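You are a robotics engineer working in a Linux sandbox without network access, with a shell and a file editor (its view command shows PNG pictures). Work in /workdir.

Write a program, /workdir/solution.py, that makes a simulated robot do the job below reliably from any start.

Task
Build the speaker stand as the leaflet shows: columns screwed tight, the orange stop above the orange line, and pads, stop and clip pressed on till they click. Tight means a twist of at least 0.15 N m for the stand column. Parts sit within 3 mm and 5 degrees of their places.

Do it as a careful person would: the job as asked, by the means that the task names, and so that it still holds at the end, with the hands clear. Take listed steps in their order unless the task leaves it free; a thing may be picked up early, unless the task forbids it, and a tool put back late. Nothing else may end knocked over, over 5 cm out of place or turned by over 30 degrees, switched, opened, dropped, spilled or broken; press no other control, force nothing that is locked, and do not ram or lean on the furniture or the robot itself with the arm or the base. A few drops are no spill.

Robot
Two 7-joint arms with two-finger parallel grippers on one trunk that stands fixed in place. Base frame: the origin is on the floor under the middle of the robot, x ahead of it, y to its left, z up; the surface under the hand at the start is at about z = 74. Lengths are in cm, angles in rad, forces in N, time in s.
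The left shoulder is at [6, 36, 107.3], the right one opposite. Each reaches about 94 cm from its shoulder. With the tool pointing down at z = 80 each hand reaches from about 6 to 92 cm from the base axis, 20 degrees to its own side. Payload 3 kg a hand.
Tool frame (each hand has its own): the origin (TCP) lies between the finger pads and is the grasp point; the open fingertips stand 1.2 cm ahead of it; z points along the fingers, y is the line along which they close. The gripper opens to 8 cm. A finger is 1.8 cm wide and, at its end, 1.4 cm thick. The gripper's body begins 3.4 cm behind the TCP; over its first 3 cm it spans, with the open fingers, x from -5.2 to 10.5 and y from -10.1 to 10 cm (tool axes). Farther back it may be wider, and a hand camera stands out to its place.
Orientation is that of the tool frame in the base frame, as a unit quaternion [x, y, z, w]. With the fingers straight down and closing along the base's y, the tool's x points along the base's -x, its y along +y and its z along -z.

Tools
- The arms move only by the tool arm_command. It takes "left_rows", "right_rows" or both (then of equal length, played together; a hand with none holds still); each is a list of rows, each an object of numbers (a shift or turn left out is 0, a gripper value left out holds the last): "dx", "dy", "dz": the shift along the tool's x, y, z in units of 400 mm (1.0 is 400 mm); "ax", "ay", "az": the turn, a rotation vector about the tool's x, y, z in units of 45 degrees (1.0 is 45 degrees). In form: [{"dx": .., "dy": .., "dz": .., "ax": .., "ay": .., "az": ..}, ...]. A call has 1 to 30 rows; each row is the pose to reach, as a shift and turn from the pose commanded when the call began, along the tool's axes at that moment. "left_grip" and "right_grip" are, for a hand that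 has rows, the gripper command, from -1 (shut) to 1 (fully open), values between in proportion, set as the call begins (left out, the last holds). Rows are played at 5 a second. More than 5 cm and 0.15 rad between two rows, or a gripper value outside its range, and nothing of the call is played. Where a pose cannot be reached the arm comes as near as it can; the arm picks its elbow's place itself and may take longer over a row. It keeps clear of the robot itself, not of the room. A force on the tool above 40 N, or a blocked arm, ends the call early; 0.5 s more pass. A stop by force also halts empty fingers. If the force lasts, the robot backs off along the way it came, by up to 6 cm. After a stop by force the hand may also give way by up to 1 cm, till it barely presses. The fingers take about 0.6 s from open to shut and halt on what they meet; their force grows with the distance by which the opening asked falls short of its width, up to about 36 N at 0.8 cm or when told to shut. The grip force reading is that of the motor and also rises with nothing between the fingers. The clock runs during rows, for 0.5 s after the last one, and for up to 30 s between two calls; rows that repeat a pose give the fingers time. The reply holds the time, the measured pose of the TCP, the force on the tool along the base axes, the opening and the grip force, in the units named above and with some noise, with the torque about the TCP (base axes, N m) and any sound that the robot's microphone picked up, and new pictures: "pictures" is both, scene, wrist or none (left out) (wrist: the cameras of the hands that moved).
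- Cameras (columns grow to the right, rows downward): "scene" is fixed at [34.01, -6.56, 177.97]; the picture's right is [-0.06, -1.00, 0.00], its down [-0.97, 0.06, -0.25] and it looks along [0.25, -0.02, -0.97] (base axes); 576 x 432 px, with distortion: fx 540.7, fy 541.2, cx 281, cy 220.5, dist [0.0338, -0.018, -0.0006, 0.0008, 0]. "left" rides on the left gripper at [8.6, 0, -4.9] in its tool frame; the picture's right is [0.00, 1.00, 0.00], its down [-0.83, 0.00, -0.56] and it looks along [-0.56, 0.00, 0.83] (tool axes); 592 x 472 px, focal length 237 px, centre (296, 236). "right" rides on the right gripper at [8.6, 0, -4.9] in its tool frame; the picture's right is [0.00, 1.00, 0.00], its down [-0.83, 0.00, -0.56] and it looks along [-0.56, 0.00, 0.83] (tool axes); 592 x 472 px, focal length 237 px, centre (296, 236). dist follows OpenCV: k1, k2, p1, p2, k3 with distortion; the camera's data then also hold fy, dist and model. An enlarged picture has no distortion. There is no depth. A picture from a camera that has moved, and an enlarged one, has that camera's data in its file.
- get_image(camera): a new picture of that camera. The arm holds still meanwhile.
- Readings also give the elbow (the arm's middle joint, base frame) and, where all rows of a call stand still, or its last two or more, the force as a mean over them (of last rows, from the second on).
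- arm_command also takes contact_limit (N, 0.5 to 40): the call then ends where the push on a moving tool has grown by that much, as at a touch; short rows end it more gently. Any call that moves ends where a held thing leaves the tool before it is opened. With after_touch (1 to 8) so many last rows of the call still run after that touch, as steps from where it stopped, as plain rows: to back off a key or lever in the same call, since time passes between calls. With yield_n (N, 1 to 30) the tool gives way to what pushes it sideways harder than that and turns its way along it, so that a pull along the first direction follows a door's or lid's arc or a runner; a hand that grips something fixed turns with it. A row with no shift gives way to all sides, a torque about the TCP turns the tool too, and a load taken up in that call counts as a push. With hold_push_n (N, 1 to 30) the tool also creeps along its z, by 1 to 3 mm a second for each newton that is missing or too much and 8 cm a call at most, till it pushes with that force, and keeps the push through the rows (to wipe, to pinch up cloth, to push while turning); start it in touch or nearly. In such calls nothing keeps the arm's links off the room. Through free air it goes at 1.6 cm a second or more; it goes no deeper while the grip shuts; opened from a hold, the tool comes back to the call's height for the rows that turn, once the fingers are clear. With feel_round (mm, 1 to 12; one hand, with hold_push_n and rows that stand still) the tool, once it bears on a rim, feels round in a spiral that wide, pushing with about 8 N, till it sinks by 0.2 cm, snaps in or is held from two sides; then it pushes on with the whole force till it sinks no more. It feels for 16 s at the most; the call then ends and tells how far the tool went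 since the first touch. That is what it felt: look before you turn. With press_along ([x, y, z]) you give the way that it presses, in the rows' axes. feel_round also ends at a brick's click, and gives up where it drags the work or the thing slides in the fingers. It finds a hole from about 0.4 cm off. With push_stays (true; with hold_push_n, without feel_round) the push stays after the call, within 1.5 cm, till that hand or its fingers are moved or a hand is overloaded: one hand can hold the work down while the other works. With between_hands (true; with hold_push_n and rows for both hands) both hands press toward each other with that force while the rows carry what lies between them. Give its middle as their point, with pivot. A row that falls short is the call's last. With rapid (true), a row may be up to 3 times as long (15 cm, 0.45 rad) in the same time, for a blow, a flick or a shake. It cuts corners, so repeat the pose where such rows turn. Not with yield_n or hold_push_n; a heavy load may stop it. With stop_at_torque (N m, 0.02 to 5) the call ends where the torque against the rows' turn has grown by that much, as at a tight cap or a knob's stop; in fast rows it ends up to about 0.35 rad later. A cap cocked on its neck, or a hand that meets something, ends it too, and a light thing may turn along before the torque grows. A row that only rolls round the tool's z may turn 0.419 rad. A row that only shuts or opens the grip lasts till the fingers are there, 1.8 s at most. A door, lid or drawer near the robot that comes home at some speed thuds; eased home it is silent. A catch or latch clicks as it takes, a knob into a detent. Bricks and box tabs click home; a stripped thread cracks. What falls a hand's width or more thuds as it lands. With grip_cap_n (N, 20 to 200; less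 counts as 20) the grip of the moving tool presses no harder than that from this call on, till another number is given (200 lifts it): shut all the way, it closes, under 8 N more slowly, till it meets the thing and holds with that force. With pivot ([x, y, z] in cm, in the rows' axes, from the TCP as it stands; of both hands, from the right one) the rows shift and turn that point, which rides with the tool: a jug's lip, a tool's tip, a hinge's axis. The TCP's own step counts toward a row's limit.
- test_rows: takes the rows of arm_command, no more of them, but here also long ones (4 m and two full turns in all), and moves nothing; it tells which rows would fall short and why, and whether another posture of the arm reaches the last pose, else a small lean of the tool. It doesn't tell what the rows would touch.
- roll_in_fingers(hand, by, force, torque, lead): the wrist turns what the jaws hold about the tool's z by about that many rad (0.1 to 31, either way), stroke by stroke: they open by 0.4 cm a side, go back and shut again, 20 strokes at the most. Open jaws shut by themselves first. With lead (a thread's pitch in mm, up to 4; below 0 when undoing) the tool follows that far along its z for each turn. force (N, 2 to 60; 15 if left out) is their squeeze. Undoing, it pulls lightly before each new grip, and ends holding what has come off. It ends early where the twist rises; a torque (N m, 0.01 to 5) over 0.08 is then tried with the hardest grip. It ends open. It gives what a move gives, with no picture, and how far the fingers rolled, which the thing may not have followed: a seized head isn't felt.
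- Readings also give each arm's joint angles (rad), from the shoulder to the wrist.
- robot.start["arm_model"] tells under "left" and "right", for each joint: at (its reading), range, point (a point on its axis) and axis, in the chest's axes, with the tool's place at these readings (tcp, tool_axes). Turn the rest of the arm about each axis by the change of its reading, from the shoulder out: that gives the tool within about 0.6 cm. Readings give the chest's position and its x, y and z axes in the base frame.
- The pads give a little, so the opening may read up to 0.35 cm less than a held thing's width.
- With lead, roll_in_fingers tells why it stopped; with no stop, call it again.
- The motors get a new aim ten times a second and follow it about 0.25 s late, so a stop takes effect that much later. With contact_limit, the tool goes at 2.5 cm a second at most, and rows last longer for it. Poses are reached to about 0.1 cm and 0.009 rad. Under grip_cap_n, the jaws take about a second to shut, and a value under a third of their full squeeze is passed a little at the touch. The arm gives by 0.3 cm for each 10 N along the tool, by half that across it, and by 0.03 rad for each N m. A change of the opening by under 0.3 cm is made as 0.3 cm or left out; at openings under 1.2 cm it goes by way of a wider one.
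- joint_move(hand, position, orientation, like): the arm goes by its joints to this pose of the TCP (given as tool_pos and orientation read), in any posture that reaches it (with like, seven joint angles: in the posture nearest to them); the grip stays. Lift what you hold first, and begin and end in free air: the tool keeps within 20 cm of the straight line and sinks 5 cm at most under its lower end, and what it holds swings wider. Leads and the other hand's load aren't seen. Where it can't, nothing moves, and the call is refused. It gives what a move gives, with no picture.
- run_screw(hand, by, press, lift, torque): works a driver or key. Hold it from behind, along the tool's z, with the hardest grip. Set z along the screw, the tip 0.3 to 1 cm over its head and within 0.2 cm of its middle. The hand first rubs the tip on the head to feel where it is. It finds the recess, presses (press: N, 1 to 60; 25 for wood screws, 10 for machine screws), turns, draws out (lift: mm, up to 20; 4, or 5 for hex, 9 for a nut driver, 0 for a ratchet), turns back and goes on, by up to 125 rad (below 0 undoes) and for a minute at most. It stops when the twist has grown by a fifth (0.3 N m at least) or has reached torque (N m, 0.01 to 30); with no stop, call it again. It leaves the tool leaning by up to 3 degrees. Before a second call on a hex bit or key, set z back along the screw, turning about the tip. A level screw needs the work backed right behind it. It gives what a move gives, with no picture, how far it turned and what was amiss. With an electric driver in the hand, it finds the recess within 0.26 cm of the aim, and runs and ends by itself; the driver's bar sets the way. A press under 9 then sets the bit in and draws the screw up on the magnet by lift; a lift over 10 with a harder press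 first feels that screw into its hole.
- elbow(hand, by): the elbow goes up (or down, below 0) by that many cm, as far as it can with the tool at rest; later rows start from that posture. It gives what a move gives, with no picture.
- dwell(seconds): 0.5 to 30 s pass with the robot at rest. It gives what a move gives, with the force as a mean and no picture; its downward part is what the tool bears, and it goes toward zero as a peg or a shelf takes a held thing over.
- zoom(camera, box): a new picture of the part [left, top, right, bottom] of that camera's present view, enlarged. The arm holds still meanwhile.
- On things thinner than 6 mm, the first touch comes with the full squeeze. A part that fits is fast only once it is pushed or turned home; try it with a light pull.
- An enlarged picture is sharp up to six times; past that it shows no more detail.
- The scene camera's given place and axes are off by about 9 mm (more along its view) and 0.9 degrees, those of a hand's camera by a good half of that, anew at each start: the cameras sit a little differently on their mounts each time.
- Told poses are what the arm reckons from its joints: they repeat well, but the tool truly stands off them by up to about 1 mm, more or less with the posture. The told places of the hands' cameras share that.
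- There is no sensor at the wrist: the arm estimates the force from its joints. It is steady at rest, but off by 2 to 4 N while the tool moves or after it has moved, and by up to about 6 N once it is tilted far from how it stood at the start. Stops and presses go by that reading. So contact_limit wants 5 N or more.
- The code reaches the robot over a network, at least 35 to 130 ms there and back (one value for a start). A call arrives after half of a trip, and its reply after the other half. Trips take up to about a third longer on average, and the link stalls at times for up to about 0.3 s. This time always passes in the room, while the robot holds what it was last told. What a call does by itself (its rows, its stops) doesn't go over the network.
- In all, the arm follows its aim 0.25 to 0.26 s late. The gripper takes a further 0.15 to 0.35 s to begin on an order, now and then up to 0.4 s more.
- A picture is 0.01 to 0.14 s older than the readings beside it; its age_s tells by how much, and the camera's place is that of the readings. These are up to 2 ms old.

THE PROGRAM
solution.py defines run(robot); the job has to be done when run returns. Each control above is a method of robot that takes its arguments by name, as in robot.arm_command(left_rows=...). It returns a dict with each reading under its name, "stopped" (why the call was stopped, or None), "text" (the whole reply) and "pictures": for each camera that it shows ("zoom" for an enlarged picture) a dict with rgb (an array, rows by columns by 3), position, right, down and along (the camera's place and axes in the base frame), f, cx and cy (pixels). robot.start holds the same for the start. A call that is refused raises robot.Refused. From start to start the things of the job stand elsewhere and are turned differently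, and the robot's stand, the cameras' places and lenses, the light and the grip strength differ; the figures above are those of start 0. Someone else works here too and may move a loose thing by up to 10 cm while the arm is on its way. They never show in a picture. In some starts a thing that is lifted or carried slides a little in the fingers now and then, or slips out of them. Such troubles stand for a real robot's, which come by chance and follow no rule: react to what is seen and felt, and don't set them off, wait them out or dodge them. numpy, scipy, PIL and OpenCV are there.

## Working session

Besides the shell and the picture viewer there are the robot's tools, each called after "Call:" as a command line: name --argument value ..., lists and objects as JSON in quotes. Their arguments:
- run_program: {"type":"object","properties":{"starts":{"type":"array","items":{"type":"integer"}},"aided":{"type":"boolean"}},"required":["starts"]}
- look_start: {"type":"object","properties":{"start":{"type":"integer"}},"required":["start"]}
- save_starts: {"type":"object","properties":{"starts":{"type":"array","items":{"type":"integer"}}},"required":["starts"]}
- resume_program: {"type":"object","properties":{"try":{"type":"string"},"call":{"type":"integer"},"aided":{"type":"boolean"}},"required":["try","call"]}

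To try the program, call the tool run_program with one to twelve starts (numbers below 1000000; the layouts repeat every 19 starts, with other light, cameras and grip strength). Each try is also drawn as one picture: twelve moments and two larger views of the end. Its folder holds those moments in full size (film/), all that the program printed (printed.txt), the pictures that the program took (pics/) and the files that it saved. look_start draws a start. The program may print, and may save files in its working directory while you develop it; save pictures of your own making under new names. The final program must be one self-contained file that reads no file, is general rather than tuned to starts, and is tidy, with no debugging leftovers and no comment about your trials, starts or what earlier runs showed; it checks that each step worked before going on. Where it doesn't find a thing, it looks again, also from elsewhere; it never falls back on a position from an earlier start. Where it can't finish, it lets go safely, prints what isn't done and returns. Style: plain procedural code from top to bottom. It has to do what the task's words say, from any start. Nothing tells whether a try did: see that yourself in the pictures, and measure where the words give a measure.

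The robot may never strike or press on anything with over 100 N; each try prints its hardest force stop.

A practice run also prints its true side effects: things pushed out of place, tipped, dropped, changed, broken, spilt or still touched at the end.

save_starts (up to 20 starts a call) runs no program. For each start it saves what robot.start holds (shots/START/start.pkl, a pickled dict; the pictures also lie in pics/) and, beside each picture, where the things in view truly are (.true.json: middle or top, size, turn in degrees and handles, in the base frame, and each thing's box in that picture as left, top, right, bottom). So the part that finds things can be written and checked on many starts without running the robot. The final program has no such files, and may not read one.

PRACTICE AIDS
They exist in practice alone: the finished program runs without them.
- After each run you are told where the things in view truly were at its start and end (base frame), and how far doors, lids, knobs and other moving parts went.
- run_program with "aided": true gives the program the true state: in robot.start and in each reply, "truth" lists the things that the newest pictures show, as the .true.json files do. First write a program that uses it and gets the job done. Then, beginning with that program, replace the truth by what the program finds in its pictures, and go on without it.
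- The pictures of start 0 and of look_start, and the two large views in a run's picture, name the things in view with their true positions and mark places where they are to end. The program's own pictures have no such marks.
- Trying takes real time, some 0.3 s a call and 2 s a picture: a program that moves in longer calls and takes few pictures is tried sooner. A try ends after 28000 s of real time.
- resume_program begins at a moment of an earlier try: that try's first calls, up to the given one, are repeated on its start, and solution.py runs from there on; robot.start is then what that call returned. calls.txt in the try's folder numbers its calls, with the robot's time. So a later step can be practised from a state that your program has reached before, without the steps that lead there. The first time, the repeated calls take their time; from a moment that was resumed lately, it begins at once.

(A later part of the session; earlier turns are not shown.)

```bash
cd /workdir; cat src/d_arms.py src/c_world.py
```

```text
# ---------------------------------------------------------------- moving the arms

ARMS, SHUNNED = [], []
FINGER = np.vstack([lattice((-0.9, 0, 0.9), (0, thick / 2, thick), z)
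                    for z, thick in ((1.2, 1.4), (0.2, 1.4), (-0.8, 1.5), (-2, 2.2), (-3, 2.8))])
BODY = np.vstack([lattice(np.linspace(-3.2, 3.2, 5), np.linspace(-10, 10, 13), -3.4),
                  lattice(np.linspace(4.5, 10.5, 5), np.linspace(-4.5, 4.5, 7), -3.4),
                  lattice(-5.2, np.linspace(-3, 3, 5), -4.3), lattice(10.5, (-4.5, 0, 4.5), -8),
                  lattice((-5.2, 5.2), np.linspace(-10, 10, 7), (-6.4, -10)),
                  lattice((-5, 0, 5), (-5, 0, 5), np.arange(-14, -38, -4))])
BALLS = np.array([(0, y, -7, 3.8) for y in (-7, -3.5, 0, 3.5, 7)] + [(x, 0, -6.5, 3.5) for x in (-2, 4.5, 8)]
                 + [(0, 0, -1, 2.5), (0, 0, -14, 8), (0, 0, -21, 6), (0, 0, -28, 6)])
LONGEST_STRETCH = 71.3
YAWS = np.radians(np.arange(0, 360, 15))


def other(arm):
    return ARMS[arm is ARMS[0]]


def down(yaw, tilt=0.0):
    """Tool axes with the fingers downward; a tilt above 0 raises the camera's side."""
    return turn(Z * yaw) @ np.diag([-1.0, 1.0, -1.0]) @ turn(Y * tilt)


def wrist_of(arm, place, axes):
    """Where the wrist has to be for this pose of the tool."""
    flange = place - 20.7 * axes[:, 2]
    return flange + 8.8 * axes @ unit((arm['shoulder'] - flange) @ axes * [1, 1, 0])


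def stretch_of(arm, place, axes):
    return np.linalg.norm(wrist_of(arm, place, axes) - arm['shoulder'])


def bulk_of(arm, place, axes):
    """Balls (x, y, z, radius) that hold the hand and the forearm at this pose of the tool."""
    wrist = wrist_of(arm, place, axes)
    forearm = [np.r_[wrist + length * unit(arm['shoulder'] + 20 * Z - wrist), 6.5] for length in range(0, 25, 6)]
    return np.vstack([np.c_[place + BALLS[:, :3] @ axes.T, BALLS[:, 3]], forearm])


def swing_of(arm, place, axes):
    """How far the wrist stands from the middle of its roll at this pose of the tool."""
    return wrap(heading(axes[:, 1]) - np.pi / 2 - heading(place - arm['shoulder']) + arm['side'] * np.pi / 4)


def effort(arm, place, axes, opening, things):
    """A cost for a pose of the tool: it grows near the arm's limits and near the things, and is infinite beyond."""
    if abs(axes[2, 1]) > 0.12 or axes[2, 2] > -0.2:
        return np.inf
    tilt, stretch, swing = np.arccos(min(-axes[2, 2], 1)), stretch_of(arm, place, axes), swing_of(arm, place, axes)
    if stretch > LONGEST_STRETCH or abs(swing) > 2.7 - 0.5 * tilt:
        return np.inf
    finger = FINGER + Y * opening / 2
    fingers = gaps(place + np.vstack([finger, finger * [1, -1, 1]]) @ axes.T, things)
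    body = gaps(place + BODY @ axes.T, things)
    failed = sum(name == arm['name'] and np.linalg.norm(place - where) < 8 and np.trace(axes.T @ how) > 2.95
                 for name, where, how in SHUNNED)
    if fingers.min() < -0.05 or body.min() < 0.3 or failed > 1:
        return np.inf
    return (4 * tilt + 0.2 * swing ** 2 + 0.1 * max(stretch - 65, 0) ** 2 + 15 * failed
            + 20 * (np.maximum(0.6 - fingers, 0) ** 2).sum() + (np.maximum(2 - body, 0) ** 2).sum())


def cheapest(options, what):
    """Of options that begin with a cost, the cheapest one without its cost."""
    best = min(options, key=lambda option: option[0], default=(np.inf,))
    if best[0] == np.inf:
        raise RuntimeError(f'no way to {what}')
    return best[1:]


def take_readings(reply):
    """Notes where the arms and their loads are; raises if a load has left the fingers."""
    for arm in ARMS:
        arm.update(place=np.array(reply[arm['name'] + '_tool_pos'], float), opening=reply[arm['name'] + '_opening'],
                   axes=Rotation.from_quat(reply[arm['name'] + '_orientation']).as_matrix())
    for arm in ARMS:
        part = arm['load']
        if part:
            part.update(place=arm['place'] + arm['axes'] @ arm['offset'], axes=arm['axes'] @ arm['lie'])
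            if arm['opening'] < arm['width'] - 0.7:
                part['seen'], arm['load'] = False, None
                raise RuntimeError(f"the {part['kind']} slipped out of the fingers")
    return reply


def play(arm, rows, **options):
    """Plays rows for one arm and notes a click."""
    reply = arm['robot'].arm_command(**{arm['name'] + '_rows': rows}, **options)
    arm['clicked'] |= 'snap' in reply['text']
    return take_readings(reply)


def set_fingers(arm, opening, most_force=200):
    play(arm, [{}], grip_cap_n=most_force, **{arm['name'] + '_grip': float(np.clip(opening / 4 - 1, -1, 1))})


def poses_between(arm, place, axes, end, end_axes, step):
    """Tool poses that take the tool, or its load, straight to the end, as far as the wrist and the reach allow."""
    spin = (swing_of(arm, end, end_axes) + heading(end - arm['shoulder'])
            - swing_of(arm, place, axes) - heading(place - arm['shoulder']))
    rest = Rotation.from_matrix(axes.T @ turn(-Z * spin) @ end_axes).as_rotvec()
    pivot = arm['offset'] if arm['load'] else np.zeros(3)
    way, poses = end + end_axes @ pivot - place - axes @ pivot, []
    count = 1 + int(max(np.linalg.norm(way) / step, (abs(spin) + np.linalg.norm(rest)) / 0.13))
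    for share in np.arange(1, count + 1) / count:
        how = turn(Z * spin * share) @ axes @ turn(rest * share)
        where = place + (axes - how) @ pivot + way * share
        beyond = max(stretch_of(arm, where, how) - LONGEST_STRETCH - 0.3, 0)
        poses.append((where - 1.1 * beyond * unit((where - arm['shoulder']) * [1, 1, 0]), how))
    return poses


def slide(arm, place, axes, step=3.0, **options):
    """Moves the tool straight toward a pose, step by step; gives the reason if it was stopped."""
    for _ in range(6):
        poses = poses_between(arm, arm['place'], arm['axes'], place, axes, step)
        rows = [np.r_[(where - arm['place']) @ arm['axes'] / 40,
                      Rotation.from_matrix(arm['axes'].T @ how).as_rotvec() / (np.pi / 4)] for where, how in poses[:23]]
        reply = play(arm, [dict(zip(('dx', 'dy', 'dz', 'ax', 'ay', 'az'), row.tolist())) for row in rows], **options)
        if reply['stopped'] or len(poses) <= 23 or 'out of reach' in reply['text']:
            return reply['stopped']


def move(arm, place, axes, step=3.0, slack=0.3, **options):
    """Moves the tool straight to a pose; raises, and shuns the pose from then on, if it does not get there."""
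    for _ in range(3):
        stopped = slide(arm, place, axes, step, **options)
        if np.linalg.norm(arm['place'] - place) < slack and np.trace(arm['axes'].T @ axes) > 3 - (slack / 8) ** 2:
            return
        if stopped and ('contact_limit' not in options or arm['place'][2] < place[2]):
            break
    if stopped or np.linalg.norm(arm['place'] - place) > max(slack, 0.4) or np.trace(arm['axes'].T @ axes) < 2.99:
        SHUNNED.append((arm['name'], place, axes))
        raise RuntimeError(f"the {arm['name']} hand did not get to its place")


def rise(arm, height):
    slide(arm, arm['place'] + Z * height, arm['axes'], 1.5)


def travel(arm, place, axes):
    """Goes up, across and down to a pose, at the lowest height that keeps the hand and its load clear."""
    finger = FINGER + Y * arm['opening'] / 2
    cloud = [BODY, finger, finger * [1, -1, 1]]
    if arm['load']:
        load = (points_of(arm['load']) - arm['place']) @ arm['axes']
        cloud += [load, load + arm['axes'][2] * -0.9]
    things, options = all_but(arm['load']) + [other(arm)], []
    for height in np.arange(max(arm['place'][2], place[2]), 112, 1.5):
        start, end = np.r_[arm['place'][:2], height], np.r_[place[:2], height]
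        cost = 0.1 * height
        for where, how in poses_between(arm, start, arm['axes'], end, axes, 2.5):
            cost += (np.maximum(1.8 - gaps(where + np.vstack(cloud) @ how.T, things), 0) ** 2).sum()
        options.append((cost, start, end))
        if cost < 0.1 * height + 0.15:
            break
    start, end = cheapest(options, 'cross the table')
    if start[2] > arm['place'][2] + 0.3:
        move(arm, start, arm['axes'], slack=5)
    if end[2] > place[2] + 0.3:
        move(arm, end, axes, slack=5)
    move(arm, place, axes)


def park(arm):
    place = np.array([40.0, 50 * arm['side'], 100])
    if np.linalg.norm(arm['place'] - place) > 2:
        travel(arm, place, down(0))


# ---------------------------------------------------------------- recognising things

THINGS = []
FOUND = {'plate': 0.4, 'frame': 0.4, 'column': 0.5, 'ring': 0.5, 'pad': 0.5, 'stop': 0.5, 'clip': 0.5,
         'column tray': 0.35, 'frame tray': 0.35, 'leaflet': 0.3, 'basket': 0.3}


def known(*kinds):
    return [thing for thing in THINGS if thing['kind'] in kinds]


def all_but(*things):
    return [thing for thing in THINGS if not any(thing is left_out for left_out in things)]


def seat_place(base, seat):
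    return base['place'] + base['axes'] @ seat


def middle_of(thing):
    return thing['place'] + thing['axes'][:, 2] * SIZES.get(thing['kind'], (0, 0, 0))[2] / 2


def points_of(thing):
    return thing['place'] + CREASES[thing['kind']][:, :3] @ thing['axes'].T


def gaps(points, things):
    """How near the points come to the table and to each solid of the things (below 0: how deep they are in it)."""
    found = [points[:, 2].min() - TABLE]
    for thing in things:
        local = (points - thing['place']) @ thing['axes']
        low, high = local.min(0), local.max(0)
        for role, is_round, middle, half in SHAPES[thing['kind']]:
            if role == SOLID and (np.maximum(low - middle, middle - high) - half).max() < 3:
                out = np.abs(local - middle)
                out = np.stack([np.hypot(out[:, 0], out[:, 1]), out[:, 2]], 1) - half[1:] if is_round else out - half
                found.append((np.linalg.norm(np.maximum(out, 0), axis=1) + np.minimum(out.max(1), 0)).min())
    return np.array(found)


def levels_at(place):
    """The heights of the level faces on which a small part could lie at this place."""
    levels, covered = [], False
    for kind, half, rise in (('plate', (8.7, 10), 0), ('column tray', (13, 15), 0.4), ('frame tray', (13, 15), 0.4),
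                             ('frame', (8.5, 10), 0.6)):
        thing = known(kind)[0]
        if (np.abs((place - thing['place']) @ thing['axes'])[:2] < half).all():
            levels.append(thing['place'][2] + rise)
            covered |= kind != 'frame'
    return levels if covered else [TABLE] + levels


def resting(kind, axes):
    """The offset of a small part's place from the point of a level under its middle, when it touches that level."""
    return Z * (np.abs(axes[2]) @ SIZES[kind]) / 2 - axes[:, 2] * SIZES[kind][2] / 2


def rests_of(kind, toppled):
    """The ways a thing may stand or lie, as (offset from the point of the level under its middle, axes)."""
    def turned(first, last, step, tip=np.eye(3)):
        return [turn(Z * np.radians(angle)) @ tip for angle in np.arange(first, last, step)]

    if kind not in SIZES:
        every = {'plate': turned(0, 360, 3), 'frame': turned(0, 180, 3), 'basket': turned(-102, -77, 3),
                 'leaflet': turned(-108, -71, 3, turn(-0.49 * X))}.get(kind, turned(-106, -73, 2))
        return [(0 * Z, axes) for axes in every]
    step, last = {'clip': 12, 'stop': 6, 'column': 5}.get(kind, 15), 1 if kind in ROUND else 180
    every = turned(0, last, step)
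    if toppled or kind == 'clip':
        every += turned(0, 360, step, turn(X * np.pi / 2))
    if toppled and kind in CLICKING:
        every += turned(0, last, step, turn(X * np.pi))
    if toppled and kind == 'clip':
        every += turned(0, 360, step, turn(Y * np.pi / 2))
    return [(resting(kind, axes), axes) for axes in every]


def tinted(view, kind):
    """Where the picture has the colour of this kind of part."""
    red, green, blue = np.moveaxis(cv2.blur(view['image'], (3, 3)), 2, 0)
    warm, yellow = red - green, green - blue
    return {'ring': (warm < -0.17) & (yellow < -0.2), 'stop': warm > 0.33,
            'pad': (warm > 0.14) & (warm < 0.4) & (yellow > 0.18),
            'column': (np.abs(warm) < 0.16) & (yellow > -0.15) & (yellow < 0.3),
            'clip': (np.abs(warm) < 0.12) & (yellow > -0.12) & (yellow < 0.2) & (green > 4)
            }[kind].astype(np.float32)


def recognise(view, kind, rests, middle, reach, least=0.0, rise=0.1):
    """The thing that fits the picture best within reach of middle; its 'share' tells how well."""
    small = kind in SIZES
    play = [0.5, 0.5, 0.3, 0.03, 0.03, 0.1] if kind == 'frame' else [0.5, 0.5, rise, 0.01, 0.01, 0.1]
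    best = dict(kind=kind, place=middle, axes=np.eye(3), share=0.0)
    for score, place, axes in search(view, kind, rests, middle, reach, 0.2 if small or reach < 3 else 0.45)[:3]:
        if score > least:
            place, axes, share = fit(view, kind, place, axes, play, 0.3 if small else 0.6)
            if share > best['share']:
                best.update(place=place, axes=axes, share=share)
    return best


def recheck(view, thing, reach=1.5, rise=0.1):
    """Recognises a thing near the pose that it is thought to have."""
    angles = (0,) if thing['kind'] in ROUND else (0, -0.15, 0.15) if thing['kind'] in SIZES else (0, -0.04, 0.04)
    return recognise(view, thing['kind'], [(0 * Z, turn(Z * angle) @ thing['axes']) for angle in angles],
                     thing['place'], reach, rise=rise)


def distinctness(view, thing, colour):
    """From 0 to 1, how well a small part has its own colour and stands out from what is round it."""
    pixels, depth = project(view, points_of(thing))
    body = cv2.fillConvexPoly(np.zeros(colour.shape, np.uint8), cv2.convexHull(pixels.astype(np.int32)), 1)
    away = cv2.distanceTransform(1 - body, cv2.DIST_L2, 3) * depth.mean() / view['f']
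    around = view['image'][(away > 0.2) & (away < 0.8)] - np.median(view['image'][body > 0], axis=0)
    differs = (np.linalg.norm(around - around.mean(1, keepdims=True) * 0.6, axis=1) > 0.07).mean()
    return min(1, 2 * colour[body > 0].mean()) * np.clip((differs - 0.4) / 0.4, 0, 1)


def scan(view, kind, middle, reach, toppled):
    """Whatever in the picture looks like a thing of this kind within reach of middle."""
    rests = rests_of(kind, toppled)
    if kind not in SIZES:
        levels = {'plate': [1.4], 'frame': [1.7, 10] if toppled else [1.7]}.get(kind, [0])
        return [recognise(view, kind, rests, np.r_[middle[:2], TABLE + level], reach) for level in levels]
    colour, found = tinted(view, kind), []
    dy, dx = np.gradient(cv2.GaussianBlur(view['image'], (0, 0), 1.2), axis=(0, 1))
    busy = np.float32(np.sqrt((dx * dx + dy * dy).sum(2)) > 0.03) * cv2.dilate(colour, np.ones((3, 3)))
    patch = lattice(*[np.linspace(-2, 2, 17)] * 2, 1)[None]
    for shift in lattice(*[np.arange(-reach, reach + 1, 3)] * 2, 0):
        for level in levels_at(middle + shift):
            spot = np.r_[(middle + shift)[:2], level]
            pixels = project(view, spot + patch)[0]
            if unhidden(view, spot + Z) and sample(colour, pixels).mean() > 0.06 and sample(busy, pixels).mean() > 0.04:
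                standing = [(offset + Z * (kind == 'column' and axes[2, 2] > 0.5), axes) for offset, axes in rests]
                found.append(recognise(view, kind, standing, spot, 2.3, 0.2))
    return [dict(thing, share=thing['share'] * distinctness(view, thing, colour)) for thing in found
            if thing['share'] > 0.3 and gaps(middle_of(thing)[None], known('plate', 'frame')).min() > -0.45]
```

```bash
cd /workdir; cat src/a_shapes.py src/e_look.py
```

```text
"""Builds the speaker stand: clip, columns, rings, top frame, cork pads and front stop, in the leaflet's order.

Every thing is known by its shape and is found by laying that shape's edges on the hand cameras' pictures.
Lengths are in cm, angles in rad. A pose is a place and a matrix whose columns are the thing's axes.
"""
import cv2
import numpy as np
from scipy.optimize import least_squares
from scipy.spatial.transform import Rotation

X, Y, Z = np.eye(3)
CORNERS = [(1, 1), (1, -1), (-1, 1), (-1, -1)]
SOLID, HOLLOW, PAINTED = 1, -1, 0
TABLE = 74.0


# ---------------------------------------------------------------- shapes

def box(role, x, y, z0, z1, width, depth):
    return role, False, np.array([x, y, (z0 + z1) / 2]), np.array([width, depth, z1 - z0]) / 2


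def rod(role, x, y, z0, z1, diameter):
    return role, True, np.array([x, y, (z0 + z1) / 2]), np.array([diameter, diameter, z1 - z0]) / 2


def walls(width, depth, height, across, along):
    return ([box(SOLID, s * (width - across) / 2, 0, 0, height, across, depth) for s in (-1, 1)]
            + [box(SOLID, 0, s * (depth - along) / 2, 0, height, width - across, along) for s in (-1, 1)])


INSERTS = [np.array([6.76 * a, 4.82 * b, 0]) for a, b in CORNERS]
STUDS = [np.array([6.76 * a, 8.31 * b, 0.6]) for a, b in CORNERS]
CLIP_SEAT, FRAME_SEAT, STOP_SEAT = np.array([0, 8.2, 0]), np.array([0, 0, 8.4]), np.array([0, -8.92, 0.6])
PEGS = [box(SOLID, x, -8.92, 0.6, 1.33, 0.6, 0.6) for x in (-2.2, 2.2)]
TRAY = [box(SOLID, 0, 0, 0, 0.4, 25.7, 29.7)] + walls(25.7, 29.7, 1.4, 0.5, 0.5)
BARE_SHAPES = {
    'plate': [box(SOLID, 0, 0, -1.4, 0, 17.4, 20), box(SOLID, 0, 8.2, 0, 0.72, 0.8, 0.8),
              box(PAINTED, 0, -9.34, 0, 0, 8.04, 0.44)]
    + [rod(PAINTED, x, y, 0, 0, d) for x, y, _ in INSERTS for d in (0.76, 1.52)],
    'frame': walls(17, 20, 0.6, 3.5, 3.17) + PEGS + [rod(HOLLOW, x, y, 0, 0.6, 0.94) for x, y, _ in INSERTS]
    + [rod(SOLID, x, y, 0.6, 1.33, 0.6) for x, y, _ in STUDS],
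    'pegs': PEGS,
    'column': [rod(SOLID, 0, 0, 0, 7, 2.4), rod(SOLID, 0, 0, 7, 9.38, 0.78)],
    'ring': [rod(SOLID, 0, 0, 0, 1.4, 2.8), rod(HOLLOW, 0, 0, 0, 1.4, 0.88)],
    'pad': [rod(SOLID, 0, 0, 0, 1.4, 3.0), rod(HOLLOW, 0, 0, 0, 0.85, 0.8)],
    'stop': [box(SOLID, 0, 0, 0, 2.6, 7, 1.4)] + [box(HOLLOW, x, 0, 0, 0.85, 0.75, 0.75) for x in (-2.2, 2.2)],
    'clip': [box(SOLID, 0, 0, 0, 2.8, 2.6, 1.6), box(HOLLOW, 0, 0, 1.31, 2.41, 1.0, 1.6),
             box(HOLLOW, 0, 0, 2.41, 2.8, 0.6, 1.6), box(HOLLOW, 0, 0, 0, 0.85, 0.9, 0.9)],
    'column tray': TRAY + [rod(SOLID, x, 9.5, 0.4, 1.4, 3.2) for x in (-9, -3, 3, 9)],
    'frame tray': TRAY + [box(SOLID, 0, y, 0.4, 1.8, 20, 0.9) for y in (-1, -6)],
    'leaflet': [box(SOLID, 0, 0.15, 0, 29.7, 42, 0.3), box(PAINTED, 0, 0, 1.3, 9.9, 40, 0),
                box(PAINTED, 0, 0, 1.3, 18.6, 13.4, 0)],
    'basket': walls(23, 30, 7, 0.4, 0.4),
    'hand': [box(SOLID, 0, 0, -3, 1.2, 3, 5), box(SOLID, 2.5, 0, -12, -2.5, 18, 22), rod(SOLID, 0, 0, -38, -10, 16)],
}
SIZES = {'clip': (2.6, 1.6, 2.8), 'column': (2.4, 2.4, 7), 'ring': (2.8, 2.8, 1.4), 'pad': (3, 3, 1.4),
         'stop': (7, 1.4, 2.6)}
ROUND, CLICKING = ('column', 'ring', 'pad'), ('clip', 'pad', 'stop')
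ENTRY = {'clip': 0.72, 'column': 0.85, 'ring': 2.38, 'frame': 1.0, 'pad': 0.73, 'stop': 0.73}
SHAPES, CREASES = {}, {}


# ---------------------------------------------------------------- looking

def view_of(arm, picture):
    """A picture with the camera's pose as the robot tells it."""
    screens = known('plate', 'frame', 'leaflet', 'basket')
    return dict(eye=np.array(picture['position'], float), f=picture['f'], tool=(arm['place'], arm['axes']),
                axes=np.array([picture['right'], picture['down'], picture['along']], float),
                centre=np.array([picture['cx'], picture['cy']]) - 0.5, opening=arm['opening'],
                image=np.log(picture['rgb'].astype(np.float32) + 25),
                screens=[thing for thing in screens if thing['seen']] + [arm['load']] * bool(arm['load']) + [other(arm)])


def trimmed(view, trim):
    """The view with its camera shifted and turned on its mount by trim."""
    axes = view['tool'][1]
    return dict(view, eye=view['eye'] + axes @ trim[:3], axes=view['axes'] @ turn(axes @ trim[3:6]).T)


def foresee(arm, place, axes):
    """The geometry of the whole view that the arm's camera has at a pose of the tool."""
    first = trimmed(arm['first view'], arm['trim'])
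    change = axes @ first['tool'][1].T
    return dict(first, eye=place + change @ (first['eye'] - first['tool'][0]), axes=first['axes'] @ change.T,
                tool=(place, axes), opening=arm['opening'])


def photograph(arm, points):
    """A new picture of the arm's camera, enlarged to show these points."""
    whole = foresee(arm, arm['place'], arm['axes'])
    size = np.array(whole['image'].shape[1::-1], float)
    pixels = np.clip(project(whole, points)[0], 0, size)
    low, high = pixels.min(0), pixels.max(0)
    half = size * np.clip(1.15 * ((high - low) / size).max(), 0.17, 1) / 2
    centre = np.clip((low + high) / 2, half, size - half)
    corners = np.r_[centre - half, centre + half].round().astype(int).tolist()
    return view_of(arm, arm['robot'].zoom(camera=arm['name'], box=corners)['pictures']['zoom'])


def look(arm, points, margin=0.0):
    points = np.vstack([points + margin * (a * X + b * Y) for a, b in CORNERS])
    return trimmed(photograph(arm, points), arm['trim'])


def go_to_look(arms, target, height, side=0.0, tilt=0.2):
    """Brings one of the arms to where its camera sees target from that height, from about that side; gives the arm."""
    area, options = target + lattice(*[np.linspace(-0.45, 0.45, 5) * height] * 2, 0), []
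    for arm in arms:
        outward = unit((target - arm['shoulder']) * [1, 1, 0])
        for angle, lower, back in lattice(wrap(YAWS), (0, 0.25, 0.5), (0, 5, 10, 15)):
            axes = down(heading(outward) - arm['side'] * (side + angle), tilt - lower)
            view = foresee(arm, np.zeros(3), axes)
            ray = view['axes'][2] - 0.15 * view['axes'][1]
            place = target + ray * height / ray[2] - view['eye'] - back * outward
            cost = effort(arm, place, axes, 8, THINGS) + 4 * abs(angle) + 14 * lower + 0.4 * back
            if cost < np.inf:
                cost += 20 * np.mean(~unhidden(dict(foresee(arm, place, axes), opening=8), area))
                options.append((cost + 0.1 * abs(target[1] - 20 * arm['side']), arm, place, axes))
    arm, place, axes = cheapest(options, 'look there')
    park(other(arm))
    if np.linalg.norm(arm['place'] - place) > 3 or np.trace(arm['axes'].T @ axes) < 2.98:
        travel(arm, place, axes)
    if arm['opening'] < 7:
        set_fingers(arm, 8)
    return arm


def face_frame(arm, frame):
    """Turns the frame's axes so that its pegs are where the picture shows them; tells whether that was plain."""
    ways, shares = (frame['axes'], frame['axes'] @ turn(Z * np.pi)), []
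    for axes in ways:
        view = look(arm, points_of(dict(frame, kind='pegs', axes=axes)), 1.5)
        shares.append(fit(view, 'pegs', frame['place'], axes, [0.1, 0.1, 0.05, 0.002, 0.002, 0.005], 0.2)[2])
    frame['axes'] = ways[np.argmax(shares)]
    return max(shares) > 0.25 and 0 < min(shares) < 0.6 * max(shares)


def find(kind, middles, reach, arms=ARMS, toppled=False):
    """Looks round these places, from one side after another, till every thing of this kind has been seen."""
    for side, tilt in ((0, 0.15 if kind in ENTRY else -0.1), (1.6, 0.3), (-0.9, 0.1)):
        for middle in middles:
            missing = [thing for thing in known(kind) if not thing['seen']]
            if not missing:
                return
            target = np.r_[middle[:2], TABLE + 1]
            try:
                arm = go_to_look(arms, target, 33, side, tilt)
            except RuntimeError as trouble:
                print(trouble)
                continue
            view = look(arm, target[None], reach + (2 if kind in SIZES else 12))
            found = scan(view, kind, target, reach, toppled)
            found += [recheck(view, thing, rise=0.3) for thing in missing if toppled]
            for thing in sorted(found, key=lambda thing: -thing['share']):
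                fresh = all(np.linalg.norm(middle_of(thing) - middle_of(seen)) > (2.6 if seen['kind'] == kind else 1.2)
                            for seen in known(*SIZES) if seen['seen'] and kind in SIZES)
                if missing and thing['share'] > FOUND[kind] and fresh and (kind != 'frame' or face_frame(arm, thing)):
                    missing.pop(0).update(thing, seen=True, fast=False)


def locate(arm, thing, rise=0.1):
    """Corrects a thing's pose from a close look and tells by how much; raises if it is not there any more."""
    found = recheck(look(arm, points_of(thing), 1.5), thing, rise=rise)
    if found['share'] < 0.8 * FOUND[thing['kind']]:
        thing['seen'] = False
        raise RuntimeError(f"the {thing['kind']} is not where it was")
    moved = np.linalg.norm(found['place'] - thing['place'])
    thing.update(found)
    return moved


def note_load(arm, part):
    arm.update(load=part, offset=(part['place'] - arm['place']) @ arm['axes'], lie=arm['axes'].T @ part['axes'])


def locate_load(arm):
    """Measures how the held part lies in the fingers."""
    part = arm['load']
    view = look(arm, points_of(part), 0.6)
    tries = [fit(view, part['kind'], part['place'] + arm['axes'][:, 2] * slid, part['axes'],
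                 [0.15, 0.08, 0.25, 0.015, 0.04, 0.015], 0.3, arm['axes']) for slid in (0, 0.4, -0.4, 0.8)]
    place, axes, share = max(zip((0.05, 0, 0, 0), tries), key=lambda entry: entry[0] + entry[1][2])[1]
    if share < 0.3:
        raise RuntimeError(f"the {part['kind']} lies badly in the fingers")
    part.update(place=place, axes=axes)
    note_load(arm, part)


def calibrate(arm, plate):
    """Finds how the camera sits on its mount, and the plate's pose, from views of the plate from several sides."""
    views = []
    for side, tilt, height in ((0, 0.0, 28), (-1.1, 0.1, 20), (0, 0.6, 23), (0.3, -0.15, 17), (1.2, 0.1, 20), (2.4, 0.3, 24)):
        go_to_look([arm], plate['place'], height, side, tilt)
        views.append(photograph(arm, plate['place'] + lattice((-14, 14), (-14, 14), 0)))
    marks = CREASES['plate'][CREASES['plate'][:, 2] == 0][::7, :3]

    def misses(guess):
        errors = [guess[:3] / 0.6, guess[3:6] / 0.01, [(guess[8] - TABLE - 1.4) / 0.02]]
        for view, shown, pixels, depth in sightings:
            expected = project(trimmed(view, guess), guess[6:9] + shown @ turn(Z * guess[9]).T)[0]
            errors.append(((expected - pixels) * depth[:, None] / view['f']).ravel() / 0.1)
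        return np.concatenate(errors)

    guess = np.r_[np.zeros(6), plate['place'], heading(plate['axes'][:, 0])]
    for reach in (2.5, 0.6, 0.3):
        sightings = []
        rests = [(Z * z * reach, turn(Z * (guess[9] + angle))) for angle in (-0.03, 0, 0.03) for z in (-0.4, 0, 0.4)]
        for view in views:
            seen = trimmed(view, guess)
            tries = [fit(seen, 'plate', place, axes, [1, 1, 1, 0.02, 0.02, 0.05])
                     for _, place, axes in search(seen, 'plate', rests, guess[6:9], reach, 0.25)[:3]]
            place, axes, share = max(tries, key=lambda entry: entry[2], default=(0, 0, 0))
            if share > FOUND['plate']:
                shown = marks[unhidden(seen, place + marks @ axes.T)]
                sightings.append((view, shown, *project(seen, place + shown @ axes.T)))
        guess = least_squares(misses, guess, loss='soft_l1').x
    if len(sightings) < 5 or np.sqrt(np.mean(misses(guess)[7:] ** 2)) > 0.6:
        plate['seen'] = False
        raise RuntimeError('the views of the plate do not agree')
    arm['trim'] = guess[:6]
    plate.update(place=guess[6:9], axes=turn(Z * guess[9]))
```

```bash
cd /workdir; cat dev/x0.py dev/x1.py dev/appendix.py dev/ctx.sh dev/jolt.py; cat runs/016_start1/out.txt | cut -c1-260 | head -70
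```

```text
# ---- experiment harness
import builtins
def boot(robot):
    st=robot.start
    for kind, shape in BARE_SHAPES.items(): reshape(kind, shape)
    ARMS[:] = [dict(kind='hand', name=name, side=side, robot=robot, load=None, clicked=False, trim=np.zeros(6),
                    shoulder=np.array([6, 36 * side, 107.3])) for name, side in (('left', 1), ('right', -1))]
    take_readings(robot.dwell(seconds=0.5))
_F=open('out.txt','w')
def say(*a): builtins.print(*a,file=_F,flush=True)
def truth(robot,cam='right'):
    T=robot.get_image(camera=cam)['truth']; return T
def state(T):
    g=lambda n:sorted([t for t in T if t['name']==n],key=lambda t:(round(t['centre'][0]/4),t['centre'][1]))
    return dict(ring=[t['yaw'] for t in g('damper ring')],col=[t['yaw'] for t in g('stand column')],plate=[(t['centre'][:2],t['yaw']) for t in g('stand base plate')],frame=[(t['centre'],t['yaw'],t['tilt']) for t in g('top frame')])
def note(r):
    return [l.split('(the readings')[0][-40:] for l in r['text'].split('\n') if 'passed its' in l or 'heard' in l]
def run(robot):
    boot(robot); L,R=ARMS; rng=np.random.default_rng(1)
    def one(tag,y,yaw,tilt,force,how='push',opening=0,x=6.6):
        T=truth(robot); f=[t for t in T if t['name']=='top frame'][0]; A=turn(Z*np.radians(f['yaw']))
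        p=np.r_[f['centre'][:2],84.4]+A@[-x,y,0]+np.r_[rng.normal(0,0.08,2),0]
        axes=down(np.radians(yaw),tilt); place=p-axes@[0.6*np.sign(-axes[2,0].round(2)),0,1.2]
        slide(R,place+1.5*Z,axes)
        if abs(R['opening']-opening)>0.2: set_fingers(R,opening)
        slide(R,place+0.8*Z,axes); slide(R,place-0.4*Z,axes,0.15,contact_limit=6); z=R['place'][2]
        if how=='push': r=play(R,[{}]*12,hold_push_n=force,press_along=(-R['axes'][2]).tolist(),push_stays=True)
        else:
            d=-R['axes'][2]*force*0.03/40; r=play(R,[dict(dx=d[0]*k,dy=d[1]*k,dz=d[2]*k) for k in (0.33,0.66,1,1,1,1)])
        n=note(r); F=r['right_contact_force']; o=r['right_opening']
        r=play(L,[{}]*10); n+=note(r)
        slide(R,R['place']+1.5*Z,axes)
        a,b=state(T),state(truth(robot))
        d=lambda k:[int(wrap(j-i,360)) for i,j in zip(a[k],b[k])]
        say(tag,y,yaw,tilt,force,how,opening,'| z',z,'F',F,r['right_contact_force'],'o',o,n,'ring',d('ring'),'col',d('col'),b['plate'])
    for k in range(4): one('A',2.6,30,-0.25,14)
    for k in range(4):
        one('mid',0,30,-0.25,14); one('tilt',2.6,30,-0.5,14); one('flat',2.6,30,0,14); one('low',2.6,30,-0.25,7)
        one('rows',2.6,30,-0.25,10,'rows'); one('open',2.6,30,-0.25,14,opening=0.5); one('yaw90',2.6,88,-0.25,14); one('A',2.6,30,-0.25,14)
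        one('y1',1.3,45,-0.25,14); one('y-',-2.6,150,-0.25,14)


# ================= development appendix
import builtins, pickle, time, traceback
_F=open('out.txt','w'); _D=dict(clock=0,truth=[],n=0,views=[],t0=time.time(),calls=0)
_NAMES={'stand base plate':'plate','top frame':'frame','stand column':'column','damper ring':'ring','cork pad':'pad','front stop':'stop','cable clip':'clip'}
_MID={'plate':-0.3,'frame':0.7,'column':4.25,'ring':0.7,'pad':0.7,'stop':1.3,'clip':1.4}
def _log(*a): builtins.print(f"{_D['clock']:6.1f} #{_D['calls']}",*a,file=_F,flush=True)
def print(*a): _log('PRINT',*a); builtins.print(f"[{_D['clock']:.0f}]",*a)
def _r(v,n=2): return np.round(v,n).tolist()
def _err(t):
    ts=[x for x in _D['truth'] if _NAMES.get(x['name'])==t['kind']]
    if not ts: return ''
    c=t['place']+t['axes'][:,2]*_MID[t['kind']]; x=min(ts,key=lambda x:np.linalg.norm(c-x['centre']))
    y='' if t['kind'] in ROUND else f" dyaw {np.degrees(wrap(heading(t['axes'][:,0])-np.radians(x['yaw']),np.pi if t['kind'] in SIZES else 2*np.pi)):.1f}"
    return f"err {_r(c-x['centre'])}{y} tilt {np.degrees(np.arccos(min(1,t['axes'][2,2]))):.1f}/{x['tilt']}"
def _yt(axes): return f"yaw {np.degrees(wrap(heading(axes[:,1])-np.pi/2)):.0f} tilt {np.arctan2(axes[2,0],-axes[2,2]):.2f}"
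class _Robot:
    def __init__(s,r): s.r=r; s.start=r.start; s.Refused=r.Refused
    def __getattr__(s,name):
        def f(**k):
            r=getattr(s.r,name)(**k); _D['clock']=r.get('clock',_D['clock']); _D['calls']+=1
            if name=='zoom': _D['truth']=r.get('truth',[]); _D['rgb']=r['pictures']['zoom']['rgb']; return r
            h=k.get('hand') or ('left' if 'left_rows' in k else 'right')
            ex=[l.split('; the comm')[0].split('hand): ')[-1][:150] for l in r['text'].split('\n') if not l.startswith(('left_','right_','chest','clock')) and 'joints allow' not in l]
            opt={a:b for a,b in k.items() if not a.endswith('_rows') and a not in('press_along','hand')}
            _log('      .',h[0],len(k.get(h+'_rows',[])),opt or '',r[h+'_tool_pos'],_yt(Rotation.from_quat(r[h+'_orientation']).as_matrix()),'F',r[h+'_contact_force'],'o',r[h+'_opening'],ex or '')
            return r
        return f
def _wrap(name,after=None,before=None):
    f=globals()[name]
    def g(*a,**k):
        if before: before(*a,**k)
        try: r=f(*a,**k)
        except Exception:
            if after and name in('locate','locate_load'): after(None,*a,**k)
            raise
        if after: after(r,*a,**k)
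        return r
    globals()[name]=g
def _keep(view,tag,things):
    v={k:x for k,x in view.items() if k not in('image','screens')}
    v.update(jpg=cv2.imencode('.jpg',_D['rgb'],[1,95])[1],tag=tag,clock=_D['clock'],truth=_D['truth'],screens=[{k:t[k] for k in('kind','place','axes')} for t in view['screens']],
             things=[{k:t.get(k) for k in('kind','place','axes','share')} for t in things],shapes={k:SHAPES[k] for k in('plate','frame')},world=[dict(t) for t in THINGS])
    _D['views'].append(v); return len(_D['views'])-1
def _look(r,*a,**k): _D['view']=r
_wrap('look',_look)
def _recheck(r,view,t,*a,**k): _log('   see',t['kind'],f"v{_keep(view,'see',[r,t])} share {r['share']:.2f} moved {_r(r['place']-t['place'])}",_err(r))
_wrap('recheck',_recheck)
def _scan(r,view,kind,middle,reach,toppled):
    top=[]
    for t in sorted(r,key=lambda t:-t['share']):
        if t['share']>0.2 and all(np.linalg.norm(middle_of(t)-middle_of(o))>1 for o in top): top.append(t)
    top=top[:6 if kind in ROUND else 3]
    _log('  scan',kind,f"v{_keep(view,'scan',top)} n={len(r)}",' | '.join(f"{t['share']:.2f} {_r(t['place'],1)} {_err(t)}" for t in top))
    _D['views'][-1]['args']=(kind,middle,reach,toppled)
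_wrap('scan',_scan)
def _fit(r,view,kind,place,axes,*a,**k):
    _D.setdefault('fits',[]).append(r[2])
    if kind=='pegs': _log('   pegs',f"v{_keep(view,'pegs',[dict(kind=kind,place=r[0],axes=r[1],share=r[2])])} {r[2]:.2f}")
_wrap('fit',_fit)
def _load0(arm): _D['prior']=dict(arm['load'])
def _load(r,arm):
    t=arm['load']; _log('   held',t['kind'],f"v{_keep(_D['view'],'held',[t,_D['prior']])} shares {_r(_D['fits'][-4:])} moved {_r((t['place']-_D['prior']['place'])@arm['axes'])} offset {_r(arm['offset'])}",_err(t))
_wrap('locate_load',_load,_load0)
def _cal(r,arm,plate): _log('CAL',arm['name'],_r(arm['trim'][:3]),_r(np.degrees(arm['trim'][3:])),_err(plate))
_wrap('calibrate',_cal)
_wrap('mount',lambda r,kind,base,seat:_log('DONE',kind),lambda kind,base,seat:_log('MOUNT',kind,_r(seat_place(base,seat),1),f"real {time.time()-_D['t0']:.0f} cpu {time.process_time():.0f}"))
def _cheap(r,options,what):
    if what.startswith(('take','press','turn','hold')): _log('  plan',what,f"{min(o[0] for o in options):.1f}",*([r[0]['name'],_r(r[1]['place'],1),_yt(r[1]['axes']@r[2]@r[3][1]),'->',_yt(r[5]@r[3][1]),'w',r[3][2]] if what.startswith('take') else []))
_wrap('cheapest',_cheap)
def _eng(r,part,base,seat):
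    o=(part['place']-base['place'])@base['axes']-seat
    if np.linalg.norm(o)<3: _log('   seat',part['kind'],_r(o),f"tilt {np.degrees(np.arccos(min(1,(base['axes'].T@part['axes'])[2,2]))):.1f}",r==np.inf and 'OFF' or '')
_wrap('height_in_seat',_eng)
_run=run
def run(robot):
    try: _run(_Robot(robot))
    except BaseException: print(traceback.format_exc())
    finally: pickle.dump(_D['views'],open('views.pkl','wb')); _log('END',f"real {time.time()-_D['t0']:.0f} cpu {time.process_time():.0f}")
#!/bin/bash
# ctx.sh RUN PATTERN BEFORE AFTER
sed -e "s/'stops so far[^']*',\? \?//; s/ \[\]$//; s/{'grip_cap_n': \([0-9]*\), '[a-z]*_grip': \(-\?[0-9]*\.[0-9]\{1,2\}\)[0-9]*}/grip \2/; s/the force on the tool changed by as much as was asked/TOUCH/; s/'contact_limit'/cl/; s/the \(right\|left\) tool went since the first touch/went/; s/it sank and bears again, or is held from two sides/SANK/; s/ hand out of reach, approached as far as the arm can//; s/(the readings are from after the stop)//; s/'hold_push_n'/push/; s/       \././" /workdir/runs/$1/out.txt | grep -E -B$3 -A$4 -- "$2" | cut -c1-${5:-210}
import sys,re; sys.path.insert(0,'/workdir/dev')
from ol import *
for run in sys.argv[1:]:
    V=views(run); L=open(f'/workdir/runs/{run}/out.txt').read().split('\n'); last={}; lc=0; print('==',run)
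    for v in V:
        T=v['truth']; fr=[t for t in T if t['name']=='top frame' and t['centre'][2]>83]; pl=[t for t in T if 'plate' in t['name']]
        if not fr or not pl or fr[0]['centre'][2]>84.7: continue
        A=turn(Z*np.radians(pl[0]['yaw'])); now={}
        for t in T:
            if t['name'] in('damper ring','stand column'):
                l=(np.array(t['centre'])-pl[0]['centre'])@A; now[t['name'][-4]+'+-'[int(l[0]<0)]+'+-'[int(l[1]<0)]]=t['yaw']-pl[0]['yaw']
        ch={k:int(wrap(now[k]-last[k],360)) for k in now if k in last and abs(wrap(now[k]-last[k],360))>=2}
        acts=[l for l in L if l[:6].strip() and re.match(r'\s*[\d.]+ #',l) and lc<float(l.split()[0])<=v['clock']+0.01 and ('push_stays' in l or 'feel_round' in l)]
        a=' '.join(('HOLD' if 'push_stays' in l else 'PRESS')+l.split('. ')[1][0]+'/'+l.split('tilt ')[1].split()[0]+('*' if 'snap' in l else '') for l in acts)
        if not last: print('   first',{k:int(wrap(x,360)) for k,x in sorted(now.items())},'frame off',((np.array(fr[0]['centre'])-pl[0]['centre'])@A).round(2),fr[0]['yaw']-pl[0]['yaw'])
        if a or ch: print(f"   {v['clock']:.0f}",a,ch or '')
        last.update(now); lc=v['clock']+0.02
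A 2.6 30 -0.25 14 push 0 | z 85.79 F [-4.5, 5.2, 8.3] [-0.4, 1.1, 1.3] o 0.5 ['ce on the tool passed its limit at 43 N '] ring [0, 0, 0, 0] col [0, 0, 0, 0] [([45.3, -23.0], 88.0)]
A 2.6 30 -0.25 14 push 0 | z 85.82 F [-10.6, 1.3, 16.3] [-10.4, 1.1, 16.4] o 0.0 ['ce on the tool passed its limit at 56 N '] ring [0, 0, 0, 0] col [0, 0, 0, 0] [([45.3, -23.0], 88.0)]
A 2.6 30 -0.25 14 push 0 | z 85.81 F [-0.1, -0.2, 6.1] [0.3, -0.2, 5.0] o 0.0 ['ce on the tool passed its limit at 50 N '] ring [0, 0, 0, 0] col [0, 0, 0, 0] [([45.3, -23.0], 88.0)]
A 2.6 30 -0.25 14 push 0 | z 85.81 F [-4.6, 0.7, 10.4] [-2.6, 0.7, 8.7] o 0.0 ['ce on the tool passed its limit at 95 N '] ring [1, 0, 0, 0] col [0, 0, 0, 0] [([45.3, -23.0], 88.0)]
mid 0 30 -0.25 14 push 0 | z 85.77 F [-0.5, 0.4, 3.0] [0.2, 1.0, 2.3] o 0.0 ['ce on the tool passed its limit at 56 N '] ring [0, 0, 0, 0] col [0, 0, 0, 0] [([45.3, -23.0], 88.0)]
tilt 2.6 30 -0.5 14 push 0 | z 85.92 F [1.1, 1.5, 13.4] [1.6, 1.0, 16.6] o 0.0 [] ring [0, 0, 0, 0] col [0, 0, 0, 0] [([45.3, -23.0], 88.0)]
flat 2.6 30 0 14 push 0 | z 87.08 F [-0.9, -0.1, 6.5] [-1.1, 0.0, 6.7] o 0.0 ['e on the tool passed its limit at 368 N '] ring [10, -10, 3, 4] col [0, 0, -7, -4] [([45.5, -23.1], 88.0)]
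low 2.6 30 -0.25 7 push 0 | z 85.8 F [-1.0, 0.6, 5.6] [-1.6, 0.2, 6.4] o 0.0 [] ring [-10, -2, 2, -1] col [-2, -1, 9, -4] [([45.8, -23.2], 87.0)]
rows 2.6 30 -0.25 10 rows 0 | z 85.83 F [-2.2, 0.2, 14.4] [-2.0, 0.5, 14.4] o 0.0 [] ring [-1, 0, 0, 0] col [0, 0, 0, 0] [([45.8, -23.2], 87.0)]
open 2.6 30 -0.25 14 push 0.5 | z 85.81 F [-1.0, 1.0, 10.5] [-2.3, 0.0, 15.8] o 0.4 [] ring [0, 0, 1, 0] col [0, 0, 0, 0] [([45.8, -23.2], 87.0)]
yaw90 2.6 88 -0.25 14 push 0 | z 85.84 F [-4.7, 0.0, 15.3] [-4.6, 0.2, 12.4] o 0.0 [] ring [0, 0, -1, -1] col [0, 0, 0, 0] [([45.8, -23.2], 87.0)]
A 2.6 30 -0.25 14 push 0 | z 85.83 F [-3.3, -1.5, 15.2] [-3.0, -1.4, 14.7] o 0.0 [] ring [0, 0, 1, 0] col [0, 0, 0, 0] [([45.8, -23.2], 87.0)]
y1 1.3 45 -0.25 14 push 0 | z 85.81 F [-1.5, 1.1, 10.3] [0.6, 2.3, 10.2] o 0.0 [] ring [0, 0, 0, 0] col [0, 0, 0, 0] [([45.8, -23.2], 87.0)]
y- -2.6 150 -0.25 14 push 0 | z 86.55 F [-3.9, -1.2, 14.0] [-3.9, -1.2, 14.0] o 0.0 [] ring [0, 0, 0, 0] col [0, 0, 0, 0] [([45.8, -23.2], 87.0)]
mid 0 30 -0.25 14 push 0 | z 85.81 F [-3.3, -0.7, 18.5] [-2.5, -0.1, 13.7] o 0.0 [] ring [0, 0, 0, 1] col [0, 0, 0, 0] [([45.8, -23.2], 87.0)]
tilt 2.6 30 -0.5 14 push 0 | z 85.92 F [-0.6, -1.3, 15.2] [0.1, 0.0, 12.3] o 0.0 [] ring [0, 0, 0, 0] col [0, 0, 0, 0] [([45.8, -23.2], 87.0)]
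flat 2.6 30 0 14 push 0 | z 85.63 F [-2.6, -1.1, 15.3] [-2.4, -1.0, 15.6] o 0.0 [] ring [0, 0, 0, 0] col [0, 0, 0, 0] [([45.8, -23.2], 87.0)]
low 2.6 30 -0.25 7 push 0 | z 85.78 F [-0.5, 1.0, 5.3] [-1.1, 0.3, 10.1] o 0.0 [] ring [-1, 0, 0, 0] col [0, 0, 0, 0] [([45.8, -23.2], 87.0)]
rows 2.6 30 -0.25 10 rows 0 | z 85.82 F [-2.0, -0.3, 14.4] [-2.0, -0.1, 14.3] o 0.0 [] ring [0, 0, 0, 0] col [0, 0, 0, 0] [([45.8, -23.2], 87.0)]
open 2.6 30 -0.25 14 push 0.5 | z 85.81 F [-4.0, -2.1, 16.4] [-3.2, -2.3, 17.2] o 0.4 [] ring [1, -1, 0, 0] col [0, 0, 0, 0] [([45.8, -23.2], 87.0)]
yaw90 2.6 88 -0.25 14 push 0 | z 85.84 F [-5.0, -2.4, 21.8] [-0.9, 0.8, 11.8] o 0.0 [] ring [0, 0, 0, 0] col [0, 0, 0, 0] [([45.8, -23.2], 87.0)]
A 2.6 30 -0.25 14 push 0 | z 85.79 F [-1.6, -1.8, 17.4] [-1.2, -1.6, 16.7] o 0.0 [] ring [0, 0, 0, 0] col [0, 0, 0, 0] [([45.8, -23.2], 87.0)]
y1 1.3 45 -0.25 14 push 0 | z 85.82 F [-0.6, -0.1, 12.5] [-1.5, -0.5, 16.4] o 0.0 [] ring [0, 0, 0, 0] col [0, 0, 0, 0] [([45.8, -23.2], 87.0)]
y- -2.6 150 -0.25 14 push 0 | z 86.17 F [-1.0, -1.3, 15.7] [-0.1, -0.6, 13.0] o 0.04 [] ring [0, 0, 0, 0] col [0, 0, 0, 0] [([45.8, -23.2], 87.0)]
mid 0 30 -0.25 14 push 0 | z 85.81 F [-0.7, -1.5, 10.8] [-1.1, -1.5, 11.4] o 0.0 [] ring [-1, 0, 0, 0] col [0, 0, 0, 0] [([45.8, -23.2], 87.0)]
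tilt 2.6 30 -0.5 14 push 0 | z 85.93 F [-1.5, -2.8, 13.3] [-1.6, -2.7, 13.5] o 0.0 [] ring [0, 0, 0, 0] col [0, 0, 0, 0] [([45.8, -23.2], 87.0)]
flat 2.6 30 0 14 push 0 | z 85.63 F [-1.8, -0.6, 12.0] [-1.1, -0.4, 11.9] o 0.0 [] ring [0, 0, 0, 0] col [0, 0, 0, 0] [([45.8, -23.2], 87.0)]
low 2.6 30 -0.25 7 push 0 | z 85.79 F [0.2, 0.5, 4.6] [0.1, 0.5, 5.4] o 0.0 [] ring [0, 0, 0, 0] col [0, 0, 0, 0] [([45.8, -23.2], 87.0)]
rows 2.6 30 -0.25 10 rows 0 | z 85.83 F [-3.0, -1.5, 15.0] [-8.4, -5.4, 26.2] o 0.0 [] ring [1, 0, 0, 0] col [0, 0, 0, 0] [([45.8, -23.2], 87.0)]
open 2.6 30 -0.25 14 push 0.5 | z 85.8 F [-2.8, -1.6, 12.0] [-4.1, -2.5, 18.4] o 0.4 [] ring [0, 0, 0, 0] col [0, 0, 0, 0] [([45.8, -23.2], 87.0)]
yaw90 2.6 88 -0.25 14 push 0 | z 85.81 F [-3.6, 0.1, 15.9] [-3.2, 0.5, 13.2] o 0.0 [] ring [0, 0, 0, 0] col [0, 0, 0, 0] [([45.8, -23.2], 87.0)]
A 2.6 30 -0.25 14 push 0 | z 85.79 F [-0.7, -0.6, 9.3] [-3.7, -1.9, 17.8] o 0.0 [] ring [0, 0, 0, 0] col [0, 0, 0, 0] [([45.8, -23.2], 87.0)]
y1 1.3 45 -0.25 14 push 0 | z 85.82 F [-2.2, -1.2, 12.8] [-2.2, -1.2, 12.9] o 0.0 [] ring [0, 0, 0, 0] col [0, 0, 0, 0] [([45.8, -23.1], 87.0)]
y- -2.6 150 -0.25 14 push 0 | z 86.42 F [-2.8, 1.3, 12.6] [-3.3, 0.8, 16.1] o 0.0 [] ring [0, 0, 0, 0] col [0, 0, 0, 0] [([45.8, -23.1], 87.0)]
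mid 0 30 -0.25 14 push 0 | z 85.81 F [-3.5, -1.3, 11.1] [-4.5, -1.9, 15.5] o 0.0 [] ring [0, 0, 0, 0] col [0, 0, 0, 0] [([45.8, -23.1], 87.0)]
tilt 2.6 30 -0.5 14 push 0 | z 85.92 F [0.9, -1.7, 15.5] [0.4, -1.8, 14.5] o 0.0 [] ring [0, 0, 0, 0] col [0, 0, 0, 0] [([45.8, -23.1], 87.0)]
flat 2.6 30 0 14 push 0 | z 85.63 F [-4.3, -0.8, 14.6] [-4.1, -0.6, 14.7] o 0.0 [] ring [0, 1, 0, 0] col [0, 0, 0, 0] [([45.8, -23.1], 87.0)]
low 2.6 30 -0.25 7 push 0 | z 85.82 F [3.0, 0.8, 5.4] [2.5, 0.4, 4.2] o 0.0 [] ring [0, 0, 0, 0] col [0, 0, 0, 0] [([45.8, -23.1], 87.0)]
rows 2.6 30 -0.25 10 rows 0 | z 85.81 F [-3.2, 0.0, 14.4] [-3.3, -0.1, 14.4] o 0.0 [] ring [0, 0, 0, 0] col [0, 0, 0, 0] [([45.8, -23.1], 87.0)]
open 2.6 30 -0.25 14 push 0.5 | z 85.81 F [-3.4, 0.4, 10.8] [-1.4, -0.9, 14.4] o 0.42 [] ring [0, 0, 0, 0] col [0, 0, 0, 0] [([45.8, -23.1], 87.0)]
yaw90 2.6 88 -0.25 14 push 0 | z 85.82 F [-3.1, -0.3, 15.8] [-2.6, 0.0, 12.7] o 0.0 [] ring [0, 0, 0, 0] col [0, 0, 0, 0] [([45.8, -23.1], 87.0)]
A 2.6 30 -0.25 14 push 0 | z 85.81 F [-2.8, -0.7, 15.9] [-1.2, 0.3, 12.6] o 0.0 [] ring [0, 0, 0, 0] col [0, 0, 0, 0] [([45.8, -23.1], 87.0)]
y1 1.3 45 -0.25 14 push 0 | z 85.81 F [-1.7, 1.7, 11.7] [-1.4, 1.7, 11.4] o 0.0 [] ring [0, 0, 0, 0] col [0, 0, 0, 0] [([45.8, -23.1], 87.0)]
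y- -2.6 150 -0.25 14 push 0 | z 85.83 F [0.8, -2.6, 13.9] [0.8, -2.3, 13.9] o 0.0 [] ring [0, 0, 0, 0] col [0, 0, 0, 0] [([45.8, -23.1], 87.0)]
```

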